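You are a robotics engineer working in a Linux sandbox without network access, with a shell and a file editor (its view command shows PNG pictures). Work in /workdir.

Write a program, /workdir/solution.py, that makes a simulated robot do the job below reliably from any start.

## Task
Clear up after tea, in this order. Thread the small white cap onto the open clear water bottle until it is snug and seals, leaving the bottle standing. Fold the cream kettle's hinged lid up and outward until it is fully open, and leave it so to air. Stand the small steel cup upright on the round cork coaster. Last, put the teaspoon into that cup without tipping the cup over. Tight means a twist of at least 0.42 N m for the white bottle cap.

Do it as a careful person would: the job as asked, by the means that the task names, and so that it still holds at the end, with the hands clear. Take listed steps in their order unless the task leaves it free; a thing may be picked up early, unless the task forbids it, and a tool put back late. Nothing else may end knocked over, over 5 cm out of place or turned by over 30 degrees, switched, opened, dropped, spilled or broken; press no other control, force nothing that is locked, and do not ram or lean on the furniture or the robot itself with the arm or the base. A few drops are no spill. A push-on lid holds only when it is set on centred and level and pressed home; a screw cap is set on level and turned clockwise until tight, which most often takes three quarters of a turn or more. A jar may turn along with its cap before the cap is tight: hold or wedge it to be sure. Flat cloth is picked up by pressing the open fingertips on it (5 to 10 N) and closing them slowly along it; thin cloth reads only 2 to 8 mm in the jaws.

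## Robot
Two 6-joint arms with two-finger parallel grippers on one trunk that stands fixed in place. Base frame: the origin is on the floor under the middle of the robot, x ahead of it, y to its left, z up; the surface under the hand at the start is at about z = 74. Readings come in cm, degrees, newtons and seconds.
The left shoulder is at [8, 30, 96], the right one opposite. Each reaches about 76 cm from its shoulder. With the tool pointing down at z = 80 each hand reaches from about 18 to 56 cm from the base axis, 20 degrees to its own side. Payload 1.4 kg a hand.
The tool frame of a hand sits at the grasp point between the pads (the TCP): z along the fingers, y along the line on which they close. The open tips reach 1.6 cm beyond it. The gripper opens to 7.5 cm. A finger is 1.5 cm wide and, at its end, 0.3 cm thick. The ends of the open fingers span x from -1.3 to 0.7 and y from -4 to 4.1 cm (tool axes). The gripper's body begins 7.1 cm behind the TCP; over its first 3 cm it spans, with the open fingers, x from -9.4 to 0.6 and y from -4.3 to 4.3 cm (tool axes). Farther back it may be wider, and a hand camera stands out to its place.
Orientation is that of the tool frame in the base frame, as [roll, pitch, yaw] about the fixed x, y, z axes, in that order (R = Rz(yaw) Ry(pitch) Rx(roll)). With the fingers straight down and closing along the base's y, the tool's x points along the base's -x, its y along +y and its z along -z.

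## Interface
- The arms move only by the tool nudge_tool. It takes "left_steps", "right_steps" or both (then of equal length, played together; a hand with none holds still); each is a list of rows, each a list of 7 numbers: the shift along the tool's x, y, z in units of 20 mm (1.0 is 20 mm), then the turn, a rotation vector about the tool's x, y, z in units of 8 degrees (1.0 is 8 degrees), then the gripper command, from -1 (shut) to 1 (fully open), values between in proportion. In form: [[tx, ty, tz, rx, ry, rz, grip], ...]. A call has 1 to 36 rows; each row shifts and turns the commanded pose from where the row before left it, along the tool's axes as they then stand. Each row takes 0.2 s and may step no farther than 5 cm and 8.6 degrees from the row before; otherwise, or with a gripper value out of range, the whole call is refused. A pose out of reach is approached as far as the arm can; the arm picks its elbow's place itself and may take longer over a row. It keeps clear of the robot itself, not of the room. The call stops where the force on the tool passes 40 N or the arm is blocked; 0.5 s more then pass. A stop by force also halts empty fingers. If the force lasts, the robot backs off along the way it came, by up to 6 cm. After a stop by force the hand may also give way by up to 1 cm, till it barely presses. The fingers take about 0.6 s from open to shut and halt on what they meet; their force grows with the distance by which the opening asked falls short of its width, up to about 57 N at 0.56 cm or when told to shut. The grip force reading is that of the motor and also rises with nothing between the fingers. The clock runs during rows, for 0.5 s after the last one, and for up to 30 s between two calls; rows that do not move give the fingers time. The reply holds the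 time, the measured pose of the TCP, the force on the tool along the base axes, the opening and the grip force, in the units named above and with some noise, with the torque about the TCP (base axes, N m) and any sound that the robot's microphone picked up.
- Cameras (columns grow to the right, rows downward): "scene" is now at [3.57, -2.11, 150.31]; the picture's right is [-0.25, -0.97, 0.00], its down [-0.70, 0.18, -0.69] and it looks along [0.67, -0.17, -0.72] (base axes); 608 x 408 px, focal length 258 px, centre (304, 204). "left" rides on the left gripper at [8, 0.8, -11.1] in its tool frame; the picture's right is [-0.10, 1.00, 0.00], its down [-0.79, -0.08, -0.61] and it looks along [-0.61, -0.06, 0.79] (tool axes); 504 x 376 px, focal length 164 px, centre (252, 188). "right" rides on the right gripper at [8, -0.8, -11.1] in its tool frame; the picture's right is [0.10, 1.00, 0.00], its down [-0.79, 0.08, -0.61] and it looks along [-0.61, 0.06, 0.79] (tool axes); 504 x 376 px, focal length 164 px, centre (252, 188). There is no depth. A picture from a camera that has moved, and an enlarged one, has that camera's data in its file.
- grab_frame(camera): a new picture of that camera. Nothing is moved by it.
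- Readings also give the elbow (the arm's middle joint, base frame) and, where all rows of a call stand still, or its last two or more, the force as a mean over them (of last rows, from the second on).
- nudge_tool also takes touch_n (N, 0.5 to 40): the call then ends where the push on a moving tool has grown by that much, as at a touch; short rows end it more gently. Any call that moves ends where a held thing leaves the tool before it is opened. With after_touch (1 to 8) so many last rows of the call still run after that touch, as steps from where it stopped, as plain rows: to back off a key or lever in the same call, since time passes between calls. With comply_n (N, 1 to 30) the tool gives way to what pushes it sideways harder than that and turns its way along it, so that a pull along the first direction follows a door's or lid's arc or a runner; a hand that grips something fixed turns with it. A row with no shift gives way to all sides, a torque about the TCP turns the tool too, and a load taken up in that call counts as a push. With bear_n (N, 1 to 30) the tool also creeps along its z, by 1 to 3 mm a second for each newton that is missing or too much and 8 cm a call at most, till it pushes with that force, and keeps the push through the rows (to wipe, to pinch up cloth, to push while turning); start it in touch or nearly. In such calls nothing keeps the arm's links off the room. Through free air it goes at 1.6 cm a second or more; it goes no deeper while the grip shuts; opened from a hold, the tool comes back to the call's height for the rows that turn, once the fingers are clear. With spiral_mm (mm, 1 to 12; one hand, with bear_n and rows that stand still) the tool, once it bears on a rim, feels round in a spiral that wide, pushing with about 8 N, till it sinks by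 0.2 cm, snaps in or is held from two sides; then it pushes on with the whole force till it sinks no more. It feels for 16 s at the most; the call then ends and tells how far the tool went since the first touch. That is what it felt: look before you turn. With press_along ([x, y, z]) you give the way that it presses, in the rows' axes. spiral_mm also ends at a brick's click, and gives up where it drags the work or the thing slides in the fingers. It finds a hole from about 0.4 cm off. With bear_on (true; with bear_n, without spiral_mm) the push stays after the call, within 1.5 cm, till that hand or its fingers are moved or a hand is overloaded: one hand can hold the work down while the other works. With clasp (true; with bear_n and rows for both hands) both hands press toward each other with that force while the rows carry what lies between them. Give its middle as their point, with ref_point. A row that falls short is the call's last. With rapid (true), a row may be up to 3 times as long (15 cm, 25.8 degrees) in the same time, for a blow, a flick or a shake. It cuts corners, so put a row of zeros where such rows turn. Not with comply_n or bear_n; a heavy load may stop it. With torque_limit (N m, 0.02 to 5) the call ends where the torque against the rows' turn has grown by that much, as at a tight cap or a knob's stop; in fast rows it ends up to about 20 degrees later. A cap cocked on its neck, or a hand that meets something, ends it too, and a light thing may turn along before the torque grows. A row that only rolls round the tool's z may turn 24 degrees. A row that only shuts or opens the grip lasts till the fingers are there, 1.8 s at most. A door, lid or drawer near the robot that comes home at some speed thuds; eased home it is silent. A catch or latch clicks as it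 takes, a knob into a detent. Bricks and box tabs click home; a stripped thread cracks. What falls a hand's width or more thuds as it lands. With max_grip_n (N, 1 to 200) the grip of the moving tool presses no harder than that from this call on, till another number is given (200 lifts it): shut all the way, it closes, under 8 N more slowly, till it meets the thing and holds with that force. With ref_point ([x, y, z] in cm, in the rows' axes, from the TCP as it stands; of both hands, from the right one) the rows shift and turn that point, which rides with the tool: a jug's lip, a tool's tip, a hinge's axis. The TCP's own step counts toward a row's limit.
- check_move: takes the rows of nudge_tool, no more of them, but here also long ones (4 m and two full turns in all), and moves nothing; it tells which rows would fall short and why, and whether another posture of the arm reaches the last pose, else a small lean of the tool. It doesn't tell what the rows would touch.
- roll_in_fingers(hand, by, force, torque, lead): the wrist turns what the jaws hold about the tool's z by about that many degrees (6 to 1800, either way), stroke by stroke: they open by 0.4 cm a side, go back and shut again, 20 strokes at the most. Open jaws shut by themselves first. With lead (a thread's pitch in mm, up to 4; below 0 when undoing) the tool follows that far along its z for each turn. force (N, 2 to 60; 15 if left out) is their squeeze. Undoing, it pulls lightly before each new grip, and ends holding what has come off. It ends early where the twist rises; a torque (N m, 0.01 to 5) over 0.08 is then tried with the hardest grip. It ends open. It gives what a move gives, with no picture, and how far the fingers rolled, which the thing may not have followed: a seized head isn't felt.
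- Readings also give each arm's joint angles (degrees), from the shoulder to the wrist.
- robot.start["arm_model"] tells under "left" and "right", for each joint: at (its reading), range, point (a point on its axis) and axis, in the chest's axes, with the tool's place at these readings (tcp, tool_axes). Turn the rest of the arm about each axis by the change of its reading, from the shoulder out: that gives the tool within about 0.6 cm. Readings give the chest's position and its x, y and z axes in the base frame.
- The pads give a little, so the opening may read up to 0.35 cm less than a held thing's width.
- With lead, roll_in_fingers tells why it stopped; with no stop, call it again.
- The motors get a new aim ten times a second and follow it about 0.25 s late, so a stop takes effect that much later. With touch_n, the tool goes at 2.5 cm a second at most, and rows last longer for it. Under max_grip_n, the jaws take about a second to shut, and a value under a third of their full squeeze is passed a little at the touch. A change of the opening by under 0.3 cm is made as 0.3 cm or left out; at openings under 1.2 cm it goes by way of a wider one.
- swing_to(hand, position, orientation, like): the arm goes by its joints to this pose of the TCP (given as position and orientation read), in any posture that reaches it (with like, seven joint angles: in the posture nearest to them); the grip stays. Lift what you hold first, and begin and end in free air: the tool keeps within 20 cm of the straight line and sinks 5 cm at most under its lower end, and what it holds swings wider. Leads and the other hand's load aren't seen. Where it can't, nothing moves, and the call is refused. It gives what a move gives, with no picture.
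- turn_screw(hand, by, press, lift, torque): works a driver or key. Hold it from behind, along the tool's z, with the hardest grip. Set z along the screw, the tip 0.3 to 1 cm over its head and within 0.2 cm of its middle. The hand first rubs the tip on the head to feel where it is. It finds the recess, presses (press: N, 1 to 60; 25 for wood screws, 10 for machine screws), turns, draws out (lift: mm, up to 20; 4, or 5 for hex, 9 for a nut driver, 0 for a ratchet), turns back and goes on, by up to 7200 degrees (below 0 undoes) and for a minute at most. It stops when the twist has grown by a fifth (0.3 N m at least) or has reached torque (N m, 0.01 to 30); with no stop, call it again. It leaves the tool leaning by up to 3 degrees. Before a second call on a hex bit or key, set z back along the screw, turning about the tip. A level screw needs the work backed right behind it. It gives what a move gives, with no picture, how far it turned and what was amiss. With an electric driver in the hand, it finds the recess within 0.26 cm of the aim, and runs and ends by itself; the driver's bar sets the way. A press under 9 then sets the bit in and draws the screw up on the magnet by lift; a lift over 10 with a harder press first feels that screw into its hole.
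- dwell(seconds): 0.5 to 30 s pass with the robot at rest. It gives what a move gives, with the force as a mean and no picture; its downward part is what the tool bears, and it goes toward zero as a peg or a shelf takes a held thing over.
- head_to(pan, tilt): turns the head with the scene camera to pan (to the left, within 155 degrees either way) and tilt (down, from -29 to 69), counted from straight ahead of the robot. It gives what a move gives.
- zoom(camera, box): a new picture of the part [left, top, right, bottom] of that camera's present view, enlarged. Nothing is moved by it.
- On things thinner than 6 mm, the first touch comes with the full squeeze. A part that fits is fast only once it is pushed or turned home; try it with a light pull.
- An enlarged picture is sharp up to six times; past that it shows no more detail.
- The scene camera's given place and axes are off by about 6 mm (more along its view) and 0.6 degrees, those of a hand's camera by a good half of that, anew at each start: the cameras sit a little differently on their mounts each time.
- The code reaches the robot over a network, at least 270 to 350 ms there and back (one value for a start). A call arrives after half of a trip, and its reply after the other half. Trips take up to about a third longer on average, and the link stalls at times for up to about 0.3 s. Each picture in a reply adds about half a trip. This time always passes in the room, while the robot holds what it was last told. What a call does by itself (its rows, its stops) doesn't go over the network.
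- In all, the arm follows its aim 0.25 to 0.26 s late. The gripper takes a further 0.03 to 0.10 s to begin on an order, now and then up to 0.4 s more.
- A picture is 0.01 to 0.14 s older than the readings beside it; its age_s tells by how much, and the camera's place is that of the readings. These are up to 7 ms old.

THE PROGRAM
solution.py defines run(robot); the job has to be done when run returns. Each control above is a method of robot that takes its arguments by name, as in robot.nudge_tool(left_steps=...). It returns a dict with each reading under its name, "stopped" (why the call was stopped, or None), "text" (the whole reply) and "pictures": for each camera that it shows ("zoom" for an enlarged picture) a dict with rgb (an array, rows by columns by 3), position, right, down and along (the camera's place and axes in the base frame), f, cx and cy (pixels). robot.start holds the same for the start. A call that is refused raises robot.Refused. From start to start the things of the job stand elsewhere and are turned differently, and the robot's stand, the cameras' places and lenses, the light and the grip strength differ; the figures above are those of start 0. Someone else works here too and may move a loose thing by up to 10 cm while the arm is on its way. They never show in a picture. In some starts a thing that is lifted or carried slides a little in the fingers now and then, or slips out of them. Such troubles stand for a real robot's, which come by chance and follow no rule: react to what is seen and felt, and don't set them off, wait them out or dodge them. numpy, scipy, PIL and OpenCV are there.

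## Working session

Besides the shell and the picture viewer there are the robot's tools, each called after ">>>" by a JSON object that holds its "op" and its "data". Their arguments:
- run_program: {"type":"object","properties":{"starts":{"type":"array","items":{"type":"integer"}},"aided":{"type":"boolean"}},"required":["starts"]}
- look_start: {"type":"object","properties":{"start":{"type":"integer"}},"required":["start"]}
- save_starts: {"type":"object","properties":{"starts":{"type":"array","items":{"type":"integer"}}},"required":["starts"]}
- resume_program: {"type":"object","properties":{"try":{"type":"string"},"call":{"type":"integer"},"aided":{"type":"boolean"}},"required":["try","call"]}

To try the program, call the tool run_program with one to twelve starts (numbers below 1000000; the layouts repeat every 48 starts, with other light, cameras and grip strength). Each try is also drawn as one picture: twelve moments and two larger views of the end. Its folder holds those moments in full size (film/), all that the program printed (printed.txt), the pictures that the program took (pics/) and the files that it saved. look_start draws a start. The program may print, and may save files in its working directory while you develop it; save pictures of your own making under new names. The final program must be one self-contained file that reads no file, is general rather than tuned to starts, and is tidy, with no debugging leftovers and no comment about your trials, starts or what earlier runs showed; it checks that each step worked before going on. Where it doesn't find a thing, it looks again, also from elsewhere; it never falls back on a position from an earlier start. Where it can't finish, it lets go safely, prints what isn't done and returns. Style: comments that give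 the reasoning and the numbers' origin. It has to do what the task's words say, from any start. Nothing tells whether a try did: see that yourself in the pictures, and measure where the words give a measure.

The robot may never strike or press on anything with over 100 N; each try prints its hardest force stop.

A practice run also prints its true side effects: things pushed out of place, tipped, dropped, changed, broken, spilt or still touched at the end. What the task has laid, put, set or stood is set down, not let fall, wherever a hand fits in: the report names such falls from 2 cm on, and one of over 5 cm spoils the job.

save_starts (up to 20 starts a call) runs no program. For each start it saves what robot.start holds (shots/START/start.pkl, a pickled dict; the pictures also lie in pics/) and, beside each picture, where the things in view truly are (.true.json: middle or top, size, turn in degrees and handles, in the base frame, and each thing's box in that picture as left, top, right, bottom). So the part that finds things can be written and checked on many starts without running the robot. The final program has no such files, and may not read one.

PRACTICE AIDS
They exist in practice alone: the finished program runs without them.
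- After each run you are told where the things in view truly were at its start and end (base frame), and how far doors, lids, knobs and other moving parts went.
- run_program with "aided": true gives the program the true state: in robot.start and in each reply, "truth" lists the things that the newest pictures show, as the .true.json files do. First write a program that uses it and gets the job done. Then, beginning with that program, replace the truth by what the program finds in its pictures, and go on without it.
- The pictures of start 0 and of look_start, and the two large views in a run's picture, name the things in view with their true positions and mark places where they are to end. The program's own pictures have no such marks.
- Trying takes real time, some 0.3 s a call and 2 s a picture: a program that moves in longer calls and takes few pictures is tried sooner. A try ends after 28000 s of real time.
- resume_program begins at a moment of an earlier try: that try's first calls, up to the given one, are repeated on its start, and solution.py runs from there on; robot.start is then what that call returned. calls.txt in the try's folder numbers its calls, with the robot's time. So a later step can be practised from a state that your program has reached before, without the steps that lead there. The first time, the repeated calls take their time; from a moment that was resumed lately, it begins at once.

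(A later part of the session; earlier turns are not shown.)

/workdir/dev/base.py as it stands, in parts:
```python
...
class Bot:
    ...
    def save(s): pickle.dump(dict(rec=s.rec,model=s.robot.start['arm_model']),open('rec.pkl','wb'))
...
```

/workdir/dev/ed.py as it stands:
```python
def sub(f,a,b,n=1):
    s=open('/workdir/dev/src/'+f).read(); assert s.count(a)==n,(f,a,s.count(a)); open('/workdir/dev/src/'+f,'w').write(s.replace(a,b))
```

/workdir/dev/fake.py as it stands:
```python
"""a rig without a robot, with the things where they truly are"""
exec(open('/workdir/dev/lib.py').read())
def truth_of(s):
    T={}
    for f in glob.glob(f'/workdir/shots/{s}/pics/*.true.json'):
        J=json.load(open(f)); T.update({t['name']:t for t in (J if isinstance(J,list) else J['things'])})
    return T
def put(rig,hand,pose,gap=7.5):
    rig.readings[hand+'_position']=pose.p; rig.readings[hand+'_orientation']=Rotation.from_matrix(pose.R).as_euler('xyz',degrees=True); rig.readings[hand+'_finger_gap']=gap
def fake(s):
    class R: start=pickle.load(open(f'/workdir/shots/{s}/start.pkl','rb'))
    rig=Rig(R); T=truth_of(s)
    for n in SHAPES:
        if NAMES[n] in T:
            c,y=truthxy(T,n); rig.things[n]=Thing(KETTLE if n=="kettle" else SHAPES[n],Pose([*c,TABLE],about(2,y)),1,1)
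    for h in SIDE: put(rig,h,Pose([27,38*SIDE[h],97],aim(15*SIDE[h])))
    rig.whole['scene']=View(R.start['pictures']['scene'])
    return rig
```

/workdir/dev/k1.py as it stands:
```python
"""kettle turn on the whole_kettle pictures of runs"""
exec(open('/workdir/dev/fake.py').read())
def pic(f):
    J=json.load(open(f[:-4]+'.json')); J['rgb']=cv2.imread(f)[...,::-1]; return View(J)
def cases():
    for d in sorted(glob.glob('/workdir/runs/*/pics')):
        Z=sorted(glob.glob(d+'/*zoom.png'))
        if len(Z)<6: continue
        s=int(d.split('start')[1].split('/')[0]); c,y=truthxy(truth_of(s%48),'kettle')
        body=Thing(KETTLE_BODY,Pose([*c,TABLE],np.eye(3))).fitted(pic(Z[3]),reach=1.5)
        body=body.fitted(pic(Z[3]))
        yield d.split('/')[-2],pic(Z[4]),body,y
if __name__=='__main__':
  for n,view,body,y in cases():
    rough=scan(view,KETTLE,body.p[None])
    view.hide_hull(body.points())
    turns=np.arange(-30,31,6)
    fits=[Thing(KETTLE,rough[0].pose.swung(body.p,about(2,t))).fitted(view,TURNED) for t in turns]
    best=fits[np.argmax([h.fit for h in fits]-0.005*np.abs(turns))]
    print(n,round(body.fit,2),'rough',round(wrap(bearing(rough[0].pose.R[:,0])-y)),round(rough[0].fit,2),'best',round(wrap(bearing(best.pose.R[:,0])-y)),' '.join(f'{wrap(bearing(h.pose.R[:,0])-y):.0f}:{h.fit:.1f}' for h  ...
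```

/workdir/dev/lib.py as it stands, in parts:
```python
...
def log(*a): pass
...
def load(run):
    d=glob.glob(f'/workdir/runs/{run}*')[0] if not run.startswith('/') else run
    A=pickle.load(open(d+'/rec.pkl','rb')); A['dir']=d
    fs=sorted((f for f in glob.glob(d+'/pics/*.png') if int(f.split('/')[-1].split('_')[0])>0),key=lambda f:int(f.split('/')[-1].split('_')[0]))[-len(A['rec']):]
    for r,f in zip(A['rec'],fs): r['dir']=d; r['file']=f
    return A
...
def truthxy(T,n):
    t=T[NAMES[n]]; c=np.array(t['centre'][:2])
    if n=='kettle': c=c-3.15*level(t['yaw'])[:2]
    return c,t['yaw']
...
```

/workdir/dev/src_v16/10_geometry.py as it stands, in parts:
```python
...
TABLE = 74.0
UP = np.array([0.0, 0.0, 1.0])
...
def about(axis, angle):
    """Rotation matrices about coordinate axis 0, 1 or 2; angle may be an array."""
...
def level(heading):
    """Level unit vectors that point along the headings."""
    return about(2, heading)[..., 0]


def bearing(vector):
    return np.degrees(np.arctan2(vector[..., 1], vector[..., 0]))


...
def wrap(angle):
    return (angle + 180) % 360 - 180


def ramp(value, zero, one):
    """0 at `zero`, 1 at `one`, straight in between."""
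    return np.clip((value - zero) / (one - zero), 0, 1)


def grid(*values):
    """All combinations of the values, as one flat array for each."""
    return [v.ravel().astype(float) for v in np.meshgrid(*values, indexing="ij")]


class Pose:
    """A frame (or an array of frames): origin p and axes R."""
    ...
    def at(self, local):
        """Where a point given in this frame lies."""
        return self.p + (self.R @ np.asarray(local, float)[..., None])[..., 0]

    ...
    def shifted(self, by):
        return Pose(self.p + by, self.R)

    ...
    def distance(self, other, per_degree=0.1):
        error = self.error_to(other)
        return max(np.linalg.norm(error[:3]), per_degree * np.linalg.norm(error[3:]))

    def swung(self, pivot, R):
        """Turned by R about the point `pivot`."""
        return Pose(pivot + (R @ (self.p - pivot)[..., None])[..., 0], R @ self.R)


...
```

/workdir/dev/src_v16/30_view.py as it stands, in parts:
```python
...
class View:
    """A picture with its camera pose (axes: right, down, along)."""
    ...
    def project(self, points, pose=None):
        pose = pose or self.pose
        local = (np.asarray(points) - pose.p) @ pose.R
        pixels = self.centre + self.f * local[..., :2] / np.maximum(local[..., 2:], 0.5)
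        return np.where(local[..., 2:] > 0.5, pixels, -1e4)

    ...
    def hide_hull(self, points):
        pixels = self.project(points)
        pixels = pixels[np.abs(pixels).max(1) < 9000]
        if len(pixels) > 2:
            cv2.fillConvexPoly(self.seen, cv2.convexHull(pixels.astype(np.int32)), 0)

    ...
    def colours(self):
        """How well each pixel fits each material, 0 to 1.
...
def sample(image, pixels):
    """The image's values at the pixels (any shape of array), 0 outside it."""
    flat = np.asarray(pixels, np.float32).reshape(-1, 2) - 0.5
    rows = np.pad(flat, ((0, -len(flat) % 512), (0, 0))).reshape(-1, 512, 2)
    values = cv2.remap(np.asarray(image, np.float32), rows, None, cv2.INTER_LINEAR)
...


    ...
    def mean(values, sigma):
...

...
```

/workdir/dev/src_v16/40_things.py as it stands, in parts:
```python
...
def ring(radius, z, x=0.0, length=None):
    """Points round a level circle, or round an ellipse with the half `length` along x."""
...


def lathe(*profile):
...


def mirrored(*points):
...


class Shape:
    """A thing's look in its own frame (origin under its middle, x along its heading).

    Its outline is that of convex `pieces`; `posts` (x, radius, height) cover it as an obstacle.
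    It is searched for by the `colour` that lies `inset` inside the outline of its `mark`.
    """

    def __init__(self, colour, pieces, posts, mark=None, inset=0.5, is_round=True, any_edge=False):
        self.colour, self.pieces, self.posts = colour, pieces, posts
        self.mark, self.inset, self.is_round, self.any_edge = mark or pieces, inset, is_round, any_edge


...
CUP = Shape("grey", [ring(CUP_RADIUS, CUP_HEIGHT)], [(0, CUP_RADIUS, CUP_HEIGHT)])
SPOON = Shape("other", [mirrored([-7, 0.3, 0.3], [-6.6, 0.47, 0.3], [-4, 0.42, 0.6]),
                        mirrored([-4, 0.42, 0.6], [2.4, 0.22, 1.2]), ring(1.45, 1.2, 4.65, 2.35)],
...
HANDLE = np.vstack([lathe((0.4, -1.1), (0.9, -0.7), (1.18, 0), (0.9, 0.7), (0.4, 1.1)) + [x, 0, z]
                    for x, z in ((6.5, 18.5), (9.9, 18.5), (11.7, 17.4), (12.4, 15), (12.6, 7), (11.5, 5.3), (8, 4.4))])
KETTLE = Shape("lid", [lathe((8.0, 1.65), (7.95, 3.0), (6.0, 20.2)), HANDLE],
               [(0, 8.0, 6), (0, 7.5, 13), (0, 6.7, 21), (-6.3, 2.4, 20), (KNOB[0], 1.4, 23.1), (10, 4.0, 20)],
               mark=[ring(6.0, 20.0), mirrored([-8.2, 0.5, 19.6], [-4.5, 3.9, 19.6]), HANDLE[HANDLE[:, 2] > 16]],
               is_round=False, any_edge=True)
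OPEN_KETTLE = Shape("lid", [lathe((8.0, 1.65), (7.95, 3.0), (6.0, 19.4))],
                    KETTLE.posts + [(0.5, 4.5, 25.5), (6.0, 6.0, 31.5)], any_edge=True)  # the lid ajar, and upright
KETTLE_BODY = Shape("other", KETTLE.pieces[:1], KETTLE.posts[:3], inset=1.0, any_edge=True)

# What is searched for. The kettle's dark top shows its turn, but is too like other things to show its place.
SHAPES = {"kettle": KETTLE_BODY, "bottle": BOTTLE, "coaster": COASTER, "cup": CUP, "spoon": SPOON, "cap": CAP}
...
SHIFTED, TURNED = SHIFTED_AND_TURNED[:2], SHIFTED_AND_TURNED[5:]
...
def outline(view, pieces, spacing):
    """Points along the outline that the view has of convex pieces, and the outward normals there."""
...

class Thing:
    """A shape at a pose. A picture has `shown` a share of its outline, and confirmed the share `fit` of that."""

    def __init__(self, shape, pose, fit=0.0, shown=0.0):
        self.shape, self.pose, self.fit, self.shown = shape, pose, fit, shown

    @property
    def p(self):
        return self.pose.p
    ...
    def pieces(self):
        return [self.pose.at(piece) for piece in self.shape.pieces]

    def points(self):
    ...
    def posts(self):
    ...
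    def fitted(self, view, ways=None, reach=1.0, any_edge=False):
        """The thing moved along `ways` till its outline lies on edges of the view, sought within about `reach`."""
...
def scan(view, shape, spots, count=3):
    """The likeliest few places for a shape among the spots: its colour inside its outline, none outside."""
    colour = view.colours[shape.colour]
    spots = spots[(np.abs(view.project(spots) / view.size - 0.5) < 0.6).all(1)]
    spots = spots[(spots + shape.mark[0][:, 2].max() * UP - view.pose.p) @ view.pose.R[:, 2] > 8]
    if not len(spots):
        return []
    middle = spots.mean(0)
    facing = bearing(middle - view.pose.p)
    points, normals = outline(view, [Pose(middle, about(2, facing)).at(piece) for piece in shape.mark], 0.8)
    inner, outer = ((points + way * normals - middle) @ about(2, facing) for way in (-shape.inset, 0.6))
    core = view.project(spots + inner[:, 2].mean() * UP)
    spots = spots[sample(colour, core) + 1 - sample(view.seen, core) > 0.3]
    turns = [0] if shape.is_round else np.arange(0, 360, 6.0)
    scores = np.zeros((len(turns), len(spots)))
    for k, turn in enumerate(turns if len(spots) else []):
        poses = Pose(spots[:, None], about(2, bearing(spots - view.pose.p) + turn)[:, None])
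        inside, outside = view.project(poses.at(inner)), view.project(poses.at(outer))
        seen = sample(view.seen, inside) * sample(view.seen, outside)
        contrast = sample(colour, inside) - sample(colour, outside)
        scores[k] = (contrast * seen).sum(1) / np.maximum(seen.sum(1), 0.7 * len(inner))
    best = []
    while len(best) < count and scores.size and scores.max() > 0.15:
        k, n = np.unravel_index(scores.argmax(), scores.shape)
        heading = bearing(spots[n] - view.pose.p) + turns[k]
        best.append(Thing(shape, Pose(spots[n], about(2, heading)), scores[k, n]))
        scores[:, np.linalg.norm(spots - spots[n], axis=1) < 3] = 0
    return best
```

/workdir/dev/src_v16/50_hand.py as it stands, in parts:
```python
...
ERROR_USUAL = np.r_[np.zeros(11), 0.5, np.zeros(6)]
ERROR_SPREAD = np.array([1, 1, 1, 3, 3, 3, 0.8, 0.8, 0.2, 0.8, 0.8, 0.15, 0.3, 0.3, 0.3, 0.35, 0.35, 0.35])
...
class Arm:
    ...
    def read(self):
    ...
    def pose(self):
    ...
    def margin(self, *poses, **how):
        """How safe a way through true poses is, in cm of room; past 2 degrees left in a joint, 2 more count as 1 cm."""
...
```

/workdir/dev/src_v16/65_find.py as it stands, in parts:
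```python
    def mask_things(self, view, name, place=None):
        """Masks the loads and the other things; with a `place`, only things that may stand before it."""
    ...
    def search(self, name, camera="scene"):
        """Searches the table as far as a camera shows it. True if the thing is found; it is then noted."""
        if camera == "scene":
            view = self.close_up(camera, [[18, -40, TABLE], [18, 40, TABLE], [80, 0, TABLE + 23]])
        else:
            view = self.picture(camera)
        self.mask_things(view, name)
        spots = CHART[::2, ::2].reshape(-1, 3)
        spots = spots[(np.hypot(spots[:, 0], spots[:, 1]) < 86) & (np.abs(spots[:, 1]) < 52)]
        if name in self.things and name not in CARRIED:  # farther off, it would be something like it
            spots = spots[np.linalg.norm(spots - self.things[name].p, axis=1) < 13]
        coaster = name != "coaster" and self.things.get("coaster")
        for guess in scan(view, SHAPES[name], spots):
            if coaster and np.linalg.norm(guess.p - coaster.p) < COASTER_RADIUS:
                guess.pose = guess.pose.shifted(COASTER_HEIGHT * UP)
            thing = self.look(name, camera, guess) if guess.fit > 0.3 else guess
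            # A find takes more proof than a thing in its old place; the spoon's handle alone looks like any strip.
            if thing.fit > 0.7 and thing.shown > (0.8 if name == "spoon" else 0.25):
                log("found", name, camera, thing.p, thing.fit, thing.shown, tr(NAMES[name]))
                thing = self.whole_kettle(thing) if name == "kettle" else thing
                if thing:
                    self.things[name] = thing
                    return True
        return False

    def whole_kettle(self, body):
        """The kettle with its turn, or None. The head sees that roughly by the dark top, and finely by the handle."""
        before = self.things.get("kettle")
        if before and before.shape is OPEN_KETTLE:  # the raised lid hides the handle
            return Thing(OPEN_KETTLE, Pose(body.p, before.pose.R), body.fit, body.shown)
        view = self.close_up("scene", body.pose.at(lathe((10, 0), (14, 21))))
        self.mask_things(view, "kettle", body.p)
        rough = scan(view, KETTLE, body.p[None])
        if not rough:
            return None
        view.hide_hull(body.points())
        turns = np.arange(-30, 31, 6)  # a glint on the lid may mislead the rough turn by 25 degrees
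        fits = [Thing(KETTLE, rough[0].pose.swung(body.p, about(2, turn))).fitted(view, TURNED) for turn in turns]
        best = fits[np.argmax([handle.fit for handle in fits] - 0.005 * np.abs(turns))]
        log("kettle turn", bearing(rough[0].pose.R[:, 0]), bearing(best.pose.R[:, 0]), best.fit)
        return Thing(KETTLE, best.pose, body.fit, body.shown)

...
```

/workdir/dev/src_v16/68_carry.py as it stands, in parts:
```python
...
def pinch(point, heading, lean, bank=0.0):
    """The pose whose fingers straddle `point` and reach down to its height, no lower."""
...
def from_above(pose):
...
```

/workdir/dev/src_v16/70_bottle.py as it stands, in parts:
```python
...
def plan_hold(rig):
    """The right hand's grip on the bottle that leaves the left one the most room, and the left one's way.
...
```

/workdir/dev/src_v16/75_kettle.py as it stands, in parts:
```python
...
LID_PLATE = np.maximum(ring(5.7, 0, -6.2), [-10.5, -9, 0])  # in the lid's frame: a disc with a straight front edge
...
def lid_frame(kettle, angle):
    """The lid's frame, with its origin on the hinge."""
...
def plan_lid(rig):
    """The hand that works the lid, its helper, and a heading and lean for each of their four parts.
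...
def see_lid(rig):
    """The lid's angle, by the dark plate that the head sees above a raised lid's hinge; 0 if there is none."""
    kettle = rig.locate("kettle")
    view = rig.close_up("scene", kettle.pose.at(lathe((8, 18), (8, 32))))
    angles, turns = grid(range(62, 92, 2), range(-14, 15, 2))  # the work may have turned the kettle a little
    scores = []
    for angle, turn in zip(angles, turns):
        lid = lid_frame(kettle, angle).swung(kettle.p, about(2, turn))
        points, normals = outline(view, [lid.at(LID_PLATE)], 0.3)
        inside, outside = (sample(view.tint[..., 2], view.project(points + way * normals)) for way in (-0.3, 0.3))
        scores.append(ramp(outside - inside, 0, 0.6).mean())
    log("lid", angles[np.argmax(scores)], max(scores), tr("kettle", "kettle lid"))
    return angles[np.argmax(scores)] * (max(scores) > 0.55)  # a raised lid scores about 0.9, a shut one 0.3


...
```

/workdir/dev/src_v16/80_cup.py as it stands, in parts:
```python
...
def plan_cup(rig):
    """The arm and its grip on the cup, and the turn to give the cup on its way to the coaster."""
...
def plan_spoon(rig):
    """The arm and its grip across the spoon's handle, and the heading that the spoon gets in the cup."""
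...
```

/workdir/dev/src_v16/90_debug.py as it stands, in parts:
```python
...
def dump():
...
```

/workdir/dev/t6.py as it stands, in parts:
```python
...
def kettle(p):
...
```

```bash
cd /workdir && ls; ls dev | grep -v '\.py$' | tr '\n' ' '; cat > /tmp/k2.py <<'EOF'
__name__='x'
exec(open('/workdir/dev/k1.py').read())
ims=[]
for n,view,body,y in cases():
    P=Pose(body.p,about(2,y)); F=Pose(body.p,about(2,bearing(body.p-view.pose.p)))
    def col(pts): 
        px=view.project(np.array(pts)); return np.array([np.median(sample(view.tint[...,k],px)) for k in range(3)])-view.wood_tint
    print(n,'cream',col([F.at(7*level(a)+14*UP) for a in range(130,231,10)]),'spout',col([P.at([-6.5,k,19.6]) for k in (-.5,0,.5)]),'lid',col([P.at(4.5*level(a)+20.3*UP) for a in range(0,360,20)]),'wood',view.wood_tint)
    if n[-3:] in ('583','501','622','597'):
        ims.append(np.vstack([view.rgb[:300,130:480],np.uint8(255*np.dstack([view.colours['lid']]*3))[:300,130:480]]))
Image.fromarray(np.hstack(ims)).save('/tmp/m.png')
EOF
OMP_NUM_THREADS=1 python3 /tmp/k2.py
```

```text
__pycache__
dev
pics
runs
shots
solution.py
start0
007_start0.pkl 007_start2.pkl build.sh calls.sh f_bottle.png f_cap.png f_coaster.png f_cup.png f_kettle.png f_spoon.png m0.png m1.png set.pkl src src_v10 src_v11 src_v12 src_v13 src_v14 src_v15 src_v16 src_v5 src_v6 src_v7 src_v8 src_v9 sum.sh v.png 080_start501 cream [-0.64 -0.29  0.91] spout [-0.68 -0.44 -1.59] lid [-0.71 -0.44 -0.02] wood [0.87 0.59 3.99]
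080_start528 cream [-0.61 -0.2   0.81] spout [-0.64 -0.18 -0.74] lid [-0.69 -0.39  0.16] wood [0.8  0.49 4.3 ]
080_start548 cream [-0.6  -0.18  0.96] spout [-0.63 -0.19 -0.83] lid [-0.76 -0.46  0.37] wood [0.79 0.48 3.99]
080_start559 cream [-0.59 -0.2   0.85] spout [-0.58 -0.2  -0.96] lid [-0.73 -0.45  0.08] wood [0.78 0.45 4.19]
080_start569 cream [-0.56 -0.18  0.64] spout [-0.57 -0.2  -1.15] lid [-0.71 -0.4   0.31] wood [0.79 0.48 4.24]
080_start573 cream [-0.58 -0.19  0.74] spout [-0.64 -0.23 -1.47] lid [-0.69 -0.38  0.16] wood [0.79 0.49 4.25]
081_start579 cream [-0.63 -0.31  1.03] spout [-0.67 -0.64 -2.15] lid [-0.69 -0.45 -0.09] wood [0.84 0.63 4.01]
081_start581 cream [-0.66 -0.26  0.95] spout [-0.68 -0.26 -0.49] lid [-0.74 -0.48  0.06] wood [0.81 0.52 4.1 ]
081_start582 cream [-0.58 -0.14  0.84] spout [-0.59 -0.14 -1.26] lid [-0.74 -0.44  0.33] wood [0.78 0.44 4.06]
081_start583 cream [-0.43 -0.08  0.11] spout [-0.53 -0.23 -1.86] lid [-0.7  -0.39  0.45] wood [0.71 0.4  4.32]
081_start589 cream [-0.6  -0.21  0.87] spout [-0.56 -0.2  -1.22] lid [-0.73 -0.45  0.05] wood [0.78 0.5  4.18]
081_start597 cream [-0.55 -0.22  0.59] spout [-0.65 -0.45 -2.16] lid [-0.66 -0.41 -0.19] wood [0.77 0.51 4.36]
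081_start598 cream [-0.63 -0.28  0.83] spout [-0.64 -0.23 -0.88] lid [-0.69 -0.42  0.23] wood [0.78 0.53 4.24]
081_start600 cream [-0.55 -0.18  0.51] spout [-0.62 -0.24 -1.52] lid [-0.67 -0.38  0.55] wood [0.74 0.44 4.31]
081_start603 cream [-0.58 -0.17  0.73] spout [-0.62 -0.16 -0.96] lid [-0.74 -0.44  0.24] wood [0.73 0.43 4.24]
081_start605 cream [-0.55 -0.19  0.48] spout [-0.67 -0.35 -0.42] lid [-0.69 -0.4   0.47] wood [0.74 0.5  4.32]
081_start616 cream [-0.63 -0.24  0.8 ] spout [-0.64 -0.24 -0.57] lid [-0.69 -0.4   0.22] wood [0.78 0.5  4.3 ]
081_start622 cream [-0.5  -0.09  0.39] spout [-0.56 -0.23 -1.95] lid [-0.7  -0.38  0.64] wood [0.71 0.41 4.36]
```

View /tmp/m.png

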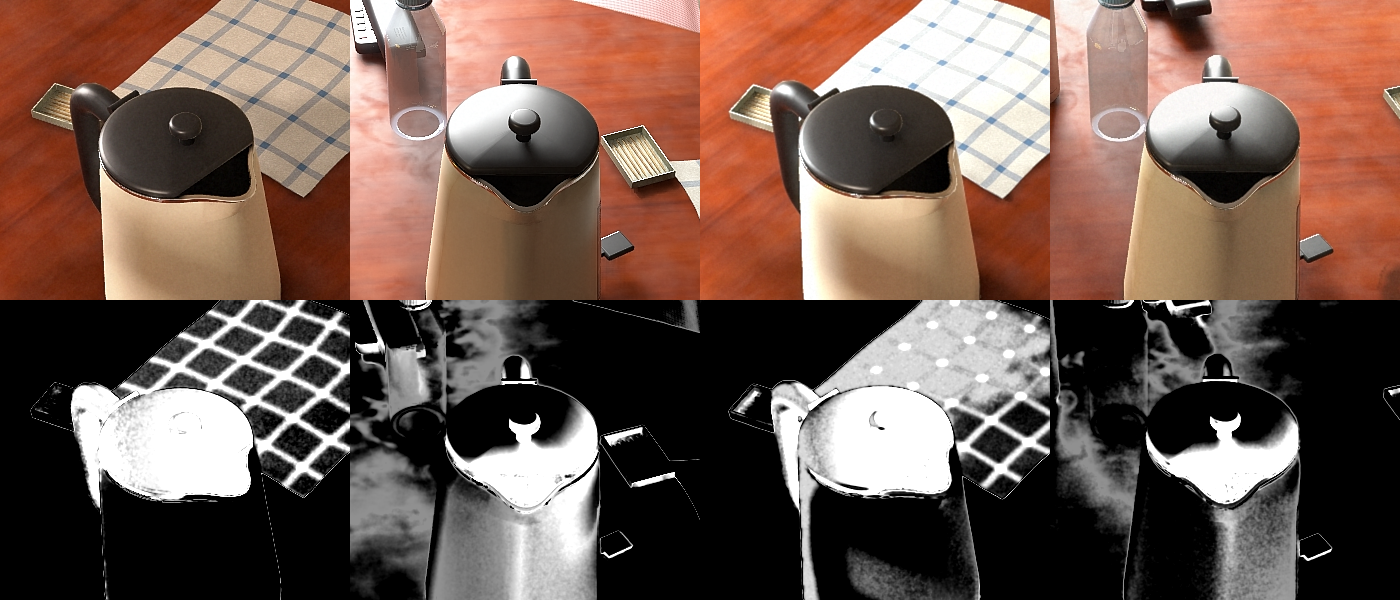

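```bash
cd /workdir && grep -n '"lid"\|"cream"\|"dark"\|cream' dev/src/*.py; cat dev/mkset.py | head -20; cat > /tmp/k3.py <<'EOF'
__name__='x'
exec(open('/workdir/dev/k1.py').read())
SP=Shape("black",KETTLE.pieces,KETTLE.posts,mark=[mirrored([-7.9,0.5,19.6],[-4.4,3.6,19.6])],is_round=False,any_edge=True)
def prof(view,p):
    c=ramp(view.tint[...,2]-view.wood_tint[2],0.3,-1.7); S=[]
    for h in range(-180,180,6):
        P=Pose(p,about(2,h)); pts,nr=outline(view,[P.at(SP.mark[0])],0.4)
        S.append((sample(c,view.project(pts-0.5*nr))-sample(c,view.project(pts+0.6*nr))).mean())
    return np.array(S)
rnd=np.random.default_rng(0)
def test(n,view,p,y):
    view.colours['black']=ramp(view.tint[...,2]-view.wood_tint[2],0.3,-1.7)
    out=[]
    for d in [np.zeros(3),*0.5*level([0,90,180,270])]:
        r=scan(view,SP,(p+d)[None]); out.append(f'{wrap(bearing(r[0].pose.R[:,0])-y):.0f}:{r[0].fit:.2f}' if r else 'none')
    S=prof(view,p); far=np.abs(wrap(np.arange(-180,180,6)-y))>30
    print(n,*out,'| far',S[far].max().round(2))
for n,view,body,y in cases(): test(n,view,body.p,y)
EOF
OMP_NUM_THREADS=1 python3 /tmp/k3.py
```

```text
dev/src/30_view.py:69:        cast. Typical values: cork -0.5, -0.1, 0.8; cream -0.6, -0.3, 0.9; steel -0.7, -0.45, 0.1;
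dev/src/30_view.py:75:        cream = ramp(red, -0.35, -0.5) * ramp(yellow, -0.52, -0.43) * ramp(light, 0.0, 0.4)
dev/src/30_view.py:76:        return {"wood": wood, "other": 1 - wood, "grey": grey, "cream": cream, "lid": (1 - wood) * (1 - cream),
dev/src/30_view.py:78:                "dark": grey * ramp(light, 1.3, 0.8),
dev/src/40_things.py:51:KETTLE = Shape("lid", [lathe((8.0, 1.65), (7.95, 3.0), (6.0, 20.2)), HANDLE],
dev/src/40_things.py:55:OPEN_KETTLE = Shape("lid", [lathe((8.0, 1.65), (7.95, 3.0), (6.0, 19.4))],
dev/src/75_kettle.py:155:    log("lid", angles[np.argmax(scores)], max(scores), tr("kettle", "kettle lid"))
"""collects the first search picture and first kettle close-up of each recorded start -> dev/set.pkl"""
exec(open('/workdir/dev/lib.py').read())
import re
def truth_of(layout):
    T={}
    for f in glob.glob(f'/workdir/shots/{layout}/pics/*.true.json'):
        for t in json.load(open(f))['things']: T[t['name']]=t
    return T
S={}
for d in sorted(glob.glob('/workdir/runs/0[2-9]*/rec.pkl')):
    d=d[:-8]; m=re.search(r'start(\d+)',d); s=int(m[1])
    if s in S: continue
    try: A=load(d)
    except Exception as e: continue
    R=[r for r in A['rec'] if 'search' in r['by'] and r['cam']=='scene' and 'look' not in r['by'] and 'seen' in r]
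    K=[r for r in A['rec'] if r.get('name')=='kettle' and r['cam']=='scene' and 'survey' in r['by']]
    if not R or not K or 'file' not in R[0] or R[0]['n']>45: continue
    S[s]=dict(run=d,search=R[0],kettle=K[0],truth=truth_of(s%48))
pickle.dump(S,open('/workdir/dev/set.pkl','wb')); print(len(S),sorted(S))
080_start501 -7:0.71 none -1:0.74 -1:0.53 -14:0.56 | far 0.19
080_start528 3:0.45 3:0.54 none -3:0.21 -10:0.46 | far 0.21
080_start548 3:0.39 3:0.53 none none -10:0.40 | far 0.21
080_start559 1:0.38 7:0.47 none none -6:0.38 | far 0.16
080_start569 3:0.58 -3:0.65 none 3:0.38 -4:0.56 | far 0.22
080_start573 -2:0.64 4:0.70 4:0.66 -2:0.37 -9:0.64 | far 0.24
081_start579 -2:0.75 -8:0.77 none none -3:0.50 | far 0.17
081_start581 none none 13:0.35 1:0.29 0:0.38 | far 0.13
081_start582 3:0.55 -3:0.58 none 3:0.26 -4:0.50 | far 0.2
081_start583 -5:0.54 -5:0.66 8:0.57 -23:0.26 -11:0.58 | far 0.25
081_start589 -4:0.54 2:0.56 none 2:0.39 -11:0.52 | far 0.2
081_start597 -1:0.63 -1:0.71 none 5:0.46 -8:0.43 | far 0.16
081_start598 1:0.56 -5:0.55 7:0.61 1:0.37 -5:0.56 | far 0.2
081_start600 2:0.62 2:0.69 none 2:0.44 -10:0.61 | far 0.26
081_start603 -3:0.45 -9:0.55 none -46:0.20 -10:0.48 | far 0.19
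081_start605 0:0.42 0:0.51 7:0.42 -30:0.24 -6:0.42 | far 0.25
081_start616 2:0.34 -3:0.44 none -40:0.16 -10:0.34 | far 0.18
081_start622 -5:0.61 1:0.69 none 1:0.34 -11:0.60 | far 0.27
```

```bash
cd /workdir && cat > /tmp/k4.py <<'EOF'
__name__='x'
exec(open('/workdir/dev/k1.py').read())
def darkness(view,piece,w,full):
    pts,nr=outline(view,[piece],0.3)
    i,o=(sample(view.tint[...,2],view.project(pts+k*nr)) for k in (-w,w))
    return ramp(o-i,0,full).mean()
C=[]
for n,view,body,y in cases():
    view.hide_hull(body.points())
    for d in [np.zeros(3),*0.5*level([0,90,180,270])]:
        C.append((n,view,y,[Thing(KETTLE,Pose(body.p+d,about(2,h))).fitted(view,TURNED) for h in range(0,360,6)]))
for tip,wide,w,full in [(-7.9,3.6,.6,1.2),(-7.4,3.3,.6,1.2),(-7.4,3.3,.8,1.6),(-7.4,3.3,1.0,2.0),(-7.4,3.3,.8,2.5),(-7.0,3.1,.8,1.6)]:
    SP=mirrored([tip,0.5,19.6],[-4.4,wide,19.6]); M=[];E=[];M0=[]
    for n,view,y,fits in C:
        e=np.array([wrap(bearing(t.pose.R[:,0])-y) for t in fits]); D=np.array([darkness(view,t.pose.at(SP),w,full) for t in fits]); H=np.array([t.fit for t in fits])
        S=D+0.3*H; far=np.abs(e)>20
        M.append(S[~far].max()-S[far].max()); M0.append(D[~far].max()-D[far].max()); E.append(e[S.argmax()])
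    E=np.reshape(E,(-1,5)); print(tip,wide,w,full,'margin',np.reshape(M,(-1,5)).min(0),'dark only',np.reshape(M0,(-1,5)).min(0),'err',np.abs(E).max(0).round())
EOF
OMP_NUM_THREADS=1 python3 /tmp/k4.py
```

```text
-7.9 3.6 0.6 1.2 margin [0.27 0.17 0.14 0.06 0.15] dark only [ 0.13  0.18  0.13 -0.01  0.17] err [ 2.  6. 12.  5. 17.]
-7.4 3.3 0.6 1.2 margin [0.24 0.   0.21 0.13 0.17] dark only [ 0.14 -0.    0.16  0.04  0.13] err [ 2. 10. 12. 10. 16.]
-7.4 3.3 0.8 1.6 margin [0.15 0.06 0.06 0.16 0.03] dark only [0.06 0.05 0.07 0.13 0.03] err [ 2. 11. 20. 10. 17.]
-7.4 3.3 1.0 2.0 margin [ 0.16  0.    0.    0.14 -0.04] dark only [ 0.08 -0.01 -0.    0.14 -0.04] err [ 2. 17. 19. 16. 40.]
-7.4 3.3 0.8 2.5 margin [0.13 0.04 0.09 0.12 0.01] dark only [0.05 0.03 0.09 0.1  0.03] err [ 7. 15. 18.  2. 17.]
-7.0 3.1 0.8 1.6 margin [ 0.03 -0.04 -0.02  0.07 -0.02] dark only [-0.01 -0.04 -0.04  0.03 -0.02] err [ 7. 31. 23.  2. 24.]
```

```bash
cd /workdir && python3 - <<'EOF'
s=open('/tmp/k4.py').read()
a=s.index('for tip,wide')
s=s[:a]+'''
for tip,back,wide,w,full,hw in [(-7.9,-4.4,3.6,.6,1.2,.5),(-8.2,-4.4,3.9,.8,1.2,.5),(-8.2,-4.4,3.9,.8,1.0,.6),(-7.9,-5.5,2.3,.7,1.2,.5),(-8.2,-5.5,2.6,.8,1.2,.5),(-8.2,-6.0,2.2,.9,1.0,.5),(-8.4,-5.5,2.8,1.0,1.0,.5),(-8.4,-4.5,3.9,1.0,1.0,.5)]:
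    SP=mirrored([tip,0.5,19.6],[back,wide,19.6]); M=[];E=[];M0=[]
    for n,view,y,fits in C:
        e=np.array([wrap(bearing(t.pose.R[:,0])-y) for t in fits]); D=np.array([darkness(view,t.pose.at(SP),w,full) for t in fits]); H=np.array([t.fit for t in fits])
        S=D+hw*H; far=np.abs(e)>20
        M.append(S[~far].max()-S[far].max()); M0.append(D[~far].max()-D[far].max()); E.append(e[S.argmax()])
    E=np.reshape(E,(-1,5)); print(tip,back,wide,w,full,'margin',np.reshape(M,(-1,5)).min(0),'dark only',np.reshape(M0,(-1,5)).min(0),'err',np.abs(E).max(0).round())
'''
open('/tmp/k4.py','w').write(s)
EOF
OMP_NUM_THREADS=1 python3 /tmp/k4.py
```

```text
-7.9 -4.4 3.6 0.6 1.2 margin [0.3  0.16 0.15 0.1  0.14] dark only [ 0.13  0.18  0.13 -0.01  0.17] err [ 2.  6. 12.  5. 17.]
-8.2 -4.4 3.9 0.8 1.2 margin [0.18 0.13 0.06 0.12 0.  ] dark only [0.04 0.12 0.05 0.01 0.02] err [ 2. 13. 10.  2. 17.]
-8.2 -4.4 3.9 0.8 1.0 margin [0.16 0.13 0.07 0.13 0.  ] dark only [0.04 0.12 0.05 0.01 0.02] err [ 2. 13. 10.  2. 17.]
-7.9 -5.5 2.3 0.7 1.2 margin [-0.07  0.01  0.    0.03  0.02] dark only [ 0.03  0.02  0.01 -0.01  0.03] err [168.   6.  13.   2.  11.]
-8.2 -5.5 2.6 0.8 1.2 margin [ 0.06  0.14 -0.06  0.01 -0.03] dark only [-0.06  0.14 -0.07 -0.03 -0.06] err [  2.   8. 177.   2. 143.]
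-8.2 -6.0 2.2 0.9 1.0 margin [-0.05 -0.03 -0.03 -0.01 -0.06] dark only [-0.07  0.01 -0.03 -0.1  -0.04] err [178. 175. 174. 165. 143.]
-8.4 -5.5 2.8 1.0 1.0 margin [ 0.02  0.04 -0.01 -0.01 -0.04] dark only [ 0.    0.03 -0.   -0.05 -0.03] err [  2.  11. 155. 122. 149.]
-8.4 -4.5 3.9 1.0 1.0 margin [0.16 0.01 0.07 0.17 0.03] dark only [0.07 0.03 0.06 0.07 0.01] err [ 2. 15. 17.  2. 13.]
```

```bash
cd /workdir && python3 - <<'EOF'
s=open('/tmp/k4.py').read()
s=s.replace("return ramp(o-i,0,full).mean()","return ramp(o-i,0,full).mean() if full>0 else np.clip((o-i)/-full,-1,1).mean()")
a=s.index('for tip,back'); b=s.index('\n',a)
s=s[:a]+'''
for k in range(48):
    st=pickle.load(open(f'/workdir/shots/{k}/start.pkl','rb')); view=View(st['pictures']['scene']); c,y=truthxy(truth_of(k),'kettle')
    body=Thing(KETTLE_BODY,Pose([*c,TABLE],np.eye(3))).fitted(view,reach=1.5)
    D=[darkness(view,Pose(body.p,about(2,y+h)).at(mirrored([-7.9,.5,19.6],[-4.4,3.6,19.6])),.6,1.2) for h in range(-180,180,6)]
    print(f'{k}:{body.fit:.1f}:{np.argmax(D)*6-180}:{max(D)-max(D[:26]+D[35:]):.2f}',end=' ')
print()
for tip,back,wide,w,full,hw in [(-7.9,-4.4,3.6,.6,-1.2,.5),(-7.9,-4.4,3.6,.5,1.0,.5),(-7.7,-4.4,3.5,.6,1.0,.5),(-7.7,-4.4,3.5,.6,1.6,.5),(-7.7,-4.2,3.6,.6,-1.0,.5),(-7.7,-4.2,3.6,.6,-1.6,.5)]:'''+s[b:]
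open('/tmp/k4.py','w').write(s)
EOF
OMP_NUM_THREADS=1 python3 /tmp/k4.py
```

```text
0:0.7:0:0.13 1:0.9:-6:0.26 2:0.8:0:0.26 3:0.7:0:0.22 4:0.7:0:0.16 5:0.9:-6:0.12 6:0.8:0:0.22 7:0.6:0:0.31 8:0.7:0:0.14 9:0.9:0:0.19 10:0.9:0:0.21 11:0.8:0:0.18 12:0.8:0:0.34 13:0.8:0:0.29 14:0.9:0:0.27 15:0.9:0:0.30 16:0.5:0:0.27 17:0.8:0:0.10 18:0.7:0:0.28 19:0.9:0:0.34 20:0.8:0:0.19 21:0.8:6:0.11 22:0.7:-6:0.23 23:0.8:0:0.32 24:0.8:0:0.33 25:0.7:0:0.10 26:0.7:-6:0.20 27:0.8:-6:0.09 28:0.5:0:0.03 29:0.7:0:0.12 30:0.8:0:0.28 31:0.7:0:0.27 32:0.5:0:0.25 33:0.5:0:0.30 34:0.8:0:0.28 35:0.9:0:0.17 36:0.8:0:0.30 37:0.6:-6:0.08 38:0.9:0:0.11 39:0.9:0:0.10 40:0.9:0:0.13 41:0.7:-6:0.30 42:0.9:0:0.10 43:0.8:0:0.06 44:0.7:0:0.35 45:0.7:0:0.35 46:0.7:0:0.37 47:0.9:-6:0.14 
-7.9 -4.4 3.6 0.6 -1.2 margin [ 0.22  0.19  0.09 -0.03  0.07] dark only [ 0.08  0.2   0.08 -0.13  0.12] err [ 7. 11. 12. 38. 17.]
-7.9 -4.4 3.6 0.5 1.0 margin [ 0.36 -0.    0.19 -0.02  0.13] dark only [ 0.21  0.02  0.18 -0.04  0.12] err [  2. 143.  10.  38.  16.]
-7.7 -4.4 3.5 0.6 1.0 margin [0.29 0.08 0.17 0.18 0.16] dark only [0.13 0.08 0.14 0.04 0.18] err [ 6. 11. 12.  2. 16.]
-7.7 -4.4 3.5 0.6 1.6 margin [0.3  0.1  0.19 0.2  0.15] dark only [0.13 0.1  0.18 0.08 0.17] err [ 6. 11. 12.  2. 16.]
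-7.7 -4.2 3.6 0.6 -1.0 margin [0.24 0.01 0.18 0.06 0.21] dark only [ 0.14  0.03  0.17 -0.06  0.21] err [ 8. 16. 13. 10. 16.]
-7.7 -4.2 3.6 0.6 -1.6 margin [0.3  0.02 0.22 0.11 0.18] dark only [0.15 0.04 0.2  0.   0.18] err [ 7.  6. 11. 10. 16.]
```

```bash
cd /workdir && python3 - <<'EOF'
exec(open('/workdir/dev/ed.py').read())
sub('30_view.py','''        cast. Typical values: cork -0.5, -0.1, 0.8; cream -0.6, -0.3, 0.9; steel -0.7, -0.45, 0.1;
        lid -0.8, -0.5, 0.4; bottle -0.8, -0.55, 1.1; cap -0.8, -0.55, 1.7.
''','''        cast. Typical values: cork -0.5, -0.1, 0.8; steel -0.7, -0.45, 0.1; bottle -0.8, -0.55, 1.1;
        cap -0.8, -0.55, 1.7.
''')
sub('30_view.py','''        cream = ramp(red, -0.35, -0.5) * ramp(yellow, -0.52, -0.43) * ramp(light, 0.0, 0.4)
        return {"wood": wood, "other": 1 - wood, "grey": grey, "cream": cream, "lid": (1 - wood) * (1 - cream),
''','''        return {"wood": wood, "other": 1 - wood, "grey": grey,
''')
sub('30_view.py','''                "dark": grey * ramp(light, 1.3, 0.8),
''','')
sub('40_things.py','''inside the outline of its `mark`.''','''inside its outline.''')
sub('40_things.py','''posts, mark=None, inset''','''posts, inset''')
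sub('40_things.py','''self.mark, self.inset, self.is_round, self.any_edge = mark or pieces, inset,''','''self.inset, self.is_round, self.any_edge = inset,''')
sub('40_things.py','''KETTLE = Shape("lid", [lathe((8.0, 1.65), (7.95, 3.0), (6.0, 20.2))''','''SPOUT = mirrored([-7.8, 0.5, 19.6], [-4.4, 3.55, 19.6])  # its opening, before the lid
KETTLE = Shape("other", [lathe((8.0, 1.65), (7.95, 3.0), (6.0, 20.2))''')
sub('40_things.py','''               mark=[ring(6.0, 20.0), mirrored([-8.2, 0.5, 19.6], [-4.5, 3.9, 19.6]), HANDLE[HANDLE[:, 2] > 16]],
''','')
sub('40_things.py','''Shape("lid",''','''Shape("other",''')
sub('40_things.py','''# What is searched for. The kettle's dark top shows its turn, but is too like other things to show its place.''','''# What is searched for. The kettle's turn is made out once its round body has been found.''')
sub('40_things.py','shape.mark','shape.pieces',2)
sub('40_things.py','''class Thing:''','''def darkness(view, piece, width, contrast):
    """The share of a piece's outline that is darker, by `contrast` (a logarithm), `width` within it than without."""
    points, normals = outline(view, [piece], 0.3)
    inside, outside = (sample(view.tint[..., 2], view.project(points + way * normals)) for way in (-width, width))
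    return ramp(outside - inside, 0, contrast).mean()


class Thing:''')
sub('75_kettle.py','''    scores = []
    for angle, turn in zip(angles, turns):
        lid = lid_frame(kettle, angle).swung(kettle.p, about(2, turn))
        points, normals = outline(view, [lid.at(LID_PLATE)], 0.3)
        inside, outside = (sample(view.tint[..., 2], view.project(points + way * normals)) for way in (-0.3, 0.3))
        scores.append(ramp(outside - inside, 0, 0.6).mean())
''','''    lids = [lid_frame(kettle, angle).swung(kettle.p, about(2, turn)) for angle, turn in zip(angles, turns)]
    scores = [darkness(view, lid.at(LID_PLATE), 0.3, 0.6) for lid in lids]
''')
s=open('dev/src/65_find.py').read()
a=s.index('        self.mask_things(view, "kettle", body.p)'); b=s.index('        return Thing(KETTLE, best.pose')
s=s[:a]+'''        self.mask_things(view, "kettle", body.p)
        view.hide_hull(body.points())  # so that only the handle's outline is fitted
        fits = [Thing(KETTLE, Pose(body.p, about(2, heading))).fitted(view, TURNED) for heading in range(0, 360, 6)]
        best = max(fits, key=lambda kettle: darkness(view, kettle.pose.at(SPOUT), 0.6, 1.4) + 0.5 * kettle.fit)
        log("kettle turn", bearing(best.pose.R[:, 0]), best.fit, darkness(view, best.pose.at(SPOUT), 0.6, 1.4), "far", max(darkness(view, k.pose.at(SPOUT), 0.6, 1.4) + 0.5 * k.fit for k in fits if k.pose.distance(best.pose) > 2))
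'''+s[b:]
open('dev/src/65_find.py','w').write(s)
sub('65_find.py','''"""The kettle with its turn, or None. The head sees that roughly by the dark top, and finely by the handle."""''','''"""The kettle with its turn, as the head sees it by the handle and by the spout, which is dark in any light."""''')
sub('65_find.py','''                thing = self.whole_kettle(thing) if name == "kettle" else thing
                if thing:
                    self.things[name] = thing
                    return True
''','''                self.things[name] = self.whole_kettle(thing) if name == "kettle" else thing
                return True
''')
EOF
cat > dev/mc.py <<'EOF'
"""planner-only Monte Carlo: mc.py what count ; what = cap|bottle|kettle|cup|coaster|spoon|fall"""
exec(open('/workdir/dev/fake.py').read())
import multiprocessing as mp, collections
def setup(s,seed,what):
    rnd=np.random.default_rng(1000*s+seed); rig=fake(s); rig.whole['scene'].pose=Pose([3.5,0,150],rig.whole['scene'].pose.R)
    for h,a in rig.arms.items():
        a.errors=ERROR_USUAL+0.8*ERROR_SPREAD*rnd.normal(size=18).clip(-1.6,1.6)
    T=rig.things
    def later():
        T.pop('cap',None); T['kettle'].shape=OPEN_KETTLE
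    def cup_on(): T['cup']=Thing(CUP,T['coaster'].pose.shifted(0.6*UP),1,1)
    if what in('spoon','fall'): later(); cup_on()
    if what in('cup','cupfall'): later()
    n={'fall':'spoon','cupfall':'cup','capfall':'cap'}.get(what,what); t=T[n]; others=[p for m,o in T.items() if m!=n for p in o.posts()]
    for _ in range(300):
        if what.endswith('fall'):
            goal=T[{'spoon':'cup','cup':'coaster','cap':'bottle'}[n]].p
            p=t.p+rnd.uniform(0,1)*(goal-t.p)+rnd.uniform(0,10)*level(rnd.uniform(0,360)); p[2]=TABLE
            new=Thing(t.shape,Pose(p,about(2,rnd.uniform(0,360))),1,1)
        else: new=Thing(t.shape,t.pose.shifted(rnd.uniform(4,10)*level(rnd.uniform(0,360))),1,1)
        if new.p[0]>24 and all(np.hypot(x-a,y-b)>r+c+(-1 if what=='fall' else 0.5) for x,y,r,_ in new.posts() for a,b,c,_ in others): T[n]=new; break
    return rig,n,later,cup_on
def one(job):
    s,seed,what=job; rig,n,later,cup_on=setup(*job); T=rig.things
    note=f"{n} {T[n].p[:2].round()} y{bearing(T[n].pose.R[:,0]):.0f} "+' '.join(f"{m[:3]}{(o.p-T[n].p)[:2].round()}" for m,o in T.items() if m!=n and np.linalg.norm(o.p-T[n].p)<20)
    try:
        if n in('cap','bottle'): plan_hold(rig)
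        if n in('bottle','kettle'): T.pop('cap'); plan_lid(rig)
        if n not in('cap','spoon'): later(); plan_cup(rig); cup_on()
        if n not in('cap','cup'): plan_spoon(rig)
    except Setback as e: return job,str(e)[24:],note
    return job,None,note
if __name__=='__main__':
  for what in sys.argv[1].split(','):
    t0=time.time()
    with mp.Pool(2) as P: R=P.map(one,[(s,k,what) for s in range(48) for k in range(int(sys.argv[2]))],chunksize=4)
    F=[r for r in R if r[1]]; print(what,len(F),'of',len(R),dict(collections.Counter(r[1] for r in F)),round(time.time()-t0),'s')
    pickle.dump(F,open(f'/tmp/mc_{what}.pkl','wb'))
    for r in F[:int(sys.argv[3]) if len(sys.argv)>3 else 0]: print('  ',r[0][:2],r[2])
EOF
export OMP_NUM_THREADS=1 OPENBLAS_NUM_THREADS=1; timeout 570 python3 dev/mc.py fall,spoon,cup,coaster,cap,bottle,kettle 3
```

```text
fall 15 of 144 {'take the spoon to the cup': 15} 26 s
spoon 2 of 144 {'take the spoon to the cup': 2} 25 s
cup 0 of 144 {} 113 s
coaster 1 of 144 {'take the spoon to the cup': 1} 141 s
cap 10 of 144 {'hold the bottle and cap it': 10} 171 s
```

```bash
cd /workdir && cat > /tmp/g1.py <<'EOF'
__name__='x'
exec(open('/workdir/dev/mc.py').read())
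for what in ('fall','spoon','coaster','cap'):
  for job,_,note in pickle.load(open(f'/tmp/mc_{what}.pkl','rb')):
    rig,n,later,cup_on=setup(*job); out=[]
    if n=='coaster': later(); cup_on(); n='spoon'
    if n=='spoon':
        for x in (-5.5,-3.2,-1.5,1.2):
            face,lean=grid((0,180),range(-55,56,5)); g=rig.things[n].pose@pinch(np.array([x,0,.1]),face,lean)
            m=np.array([a.margin(*from_above(g),gap=3.0,but=[n],touch=['table','coaster']) for a in rig.arms.values()])
            out.append(f'{m[:,abs(lean)<=45].max():.1f}/{m.max():.1f}')
    else:
        h,lean=grid(range(-180,180,10),range(-30,56,5)); g=pinch(rig.things[n].p+.2*UP,h,lean)
        for a in rig.arms.values(): out.append('/'.join(f"{a.margin(*from_above(g),gap=gap,but=[n],touch=['table']).max():.1f}" for gap in (6.5,5.6)))
    print(what[:4],job[0],*out,note.replace('.','')[4:])
EOF
OMP_NUM_THREADS=1 python3 /tmp/g1.py
```

```text
fall 0 0.8/0.8 -0.0/-0.0 -0.5/-0.5 -0.9/-0.7 n [ 46 -15] y158 ket[19  5] bot[-1 18] coa[2 7] cup[2 7]
fall 4 1.6/1.6 0.2/0.2 -0.6/-0.6 0.4/0.4 n [41  5] y62 bot[-1 19] coa[ 5 -4] cup[ 5 -4]
fall 5 0.1/0.1 1.5/1.5 2.2/2.2 2.9/2.9 n [34  1] y-84 bot[4 8] coa[11 -7] cup[11 -7]
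fall 6 -0.8/-0.8 -0.2/0.1 1.2/1.2 3.2/3.2 n [45 -8] y-103 coa[7 4] cup[7 4]
fall 6 2.0/2.0 0.3/0.6 -0.9/-0.7 0.0/0.0 n [46 -2] y81 bot[ 4 17] coa[ 6 -2] cup[ 6 -2]
fall 20 0.6/0.6 -0.1/-0.1 0.0/0.2 1.9/1.9 n [ 37 -13] y-107 bot[10 13] coa[8 0] cup[8 0]
fall 22 0.3/0.5 -0.5/-0.5 0.1/0.1 1.1/1.1 n [ 54 -17] y10 ket[11 12] coa[-5  7] cup[-5  7]
fall 22 -0.2/-0.2 -0.9/-0.9 -0.1/-0.1 1.7/1.7 n [ 43 -11] y132 coa[7 1] cup[7 1]
fall 24 0.7/0.7 -0.1/-0.1 -0.6/-0.6 0.2/0.5 n [50 -7] y166 bot[-2 18] coa[2 7] cup[2 7]
fall 28 -2.8/-2.8 -1.7/-1.7 -1.2/-1.2 -0.1/0.1 n [47 -3] y116 ket[11 -2] coa[-6 -3] cup[-6 -3]
fall 29 -0.3/-0.3 0.4/0.4 1.1/1.1 1.7/1.7 n [42 10] y73 bot[-7 10] coa[ 5 -6] cup[ 5 -6]
fall 32 0.1/0.1 0.4/0.5 1.3/1.3 2.9/2.9 n [ 51 -12] y-170 coa[2 9] cup[2 9]
fall 39 0.1/0.1 0.3/0.5 1.2/1.2 2.8/2.8 n [38  1] y-167 bot[12  5] coa[ 5 -8] cup[ 5 -8]
fall 45 2.0/2.0 0.5/0.6 -0.4/-0.3 0.9/0.9 n [ 48 -17] y-70 bot[ 3 19] coa[6 3] cup[6 3]
fall 46 1.1/1.1 0.3/0.3 -0.1/-0.1 1.1/1.1 n [53  3] y180 bot[-7 16] coa[ 1 -8] cup[ 1 -8]
spoo 29 -0.1/-0.1 -0.4/-0.4 0.6/0.6 0.9/0.9 n [39 14] y-7 bot[-3  6] coa[  8 -11] cup[  8 -11]
spoo 29 1.0/1.0 0.3/0.3 -0.4/-0.4 0.8/0.8 n [36 14] y-7 bot[-1  6] coa[ 11 -11] cup[ 11 -11]
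coas 43 0.1/0.1 0.5/0.6 1.7/1.7 3.3/3.3 ter [ 42 -11] y0 bot[-3 18] spo[-9 -1]
cap 6 0.3/0.7 -4.2/-3.8 [59 17] y-180 bot[-8 -2]
cap 6 -0.6/-0.3 -3.7/-3.8 [56 17] y-180 bot[-6 -2]
cap 7 0.5/0.7 0.2/0.4 [53 14] y-180 bot[-5  5] coa[  2 -16]
cap 7 0.3/0.3 -1.2/-0.9 [55 17] y-180 bot[-7  2] coa[ -0 -19]
cap 15 0.5/0.9 -22.2/-22.2 [58 20] y-180 bot[-8 -2]
cap 15 -0.9/-0.9 -3.6/-3.7 [56 19] y-180 bot[-6 -0]
cap 19 -0.2/0.2 -2.9/-2.4 [58 10] y-180 bot[-7 -1]
cap 30 -0.3/-0.0 -22.8/-22.8 [63 16] y-180 bot[-6 -4]
cap 38 2.4/2.6 2.2/2.2 [43 17] y-180 bot[-8  4] coa[ -3 -10]
cap 46 0.6/0.6 -0.6/-0.6 [54 17] y-180 bot[-8  2]
```

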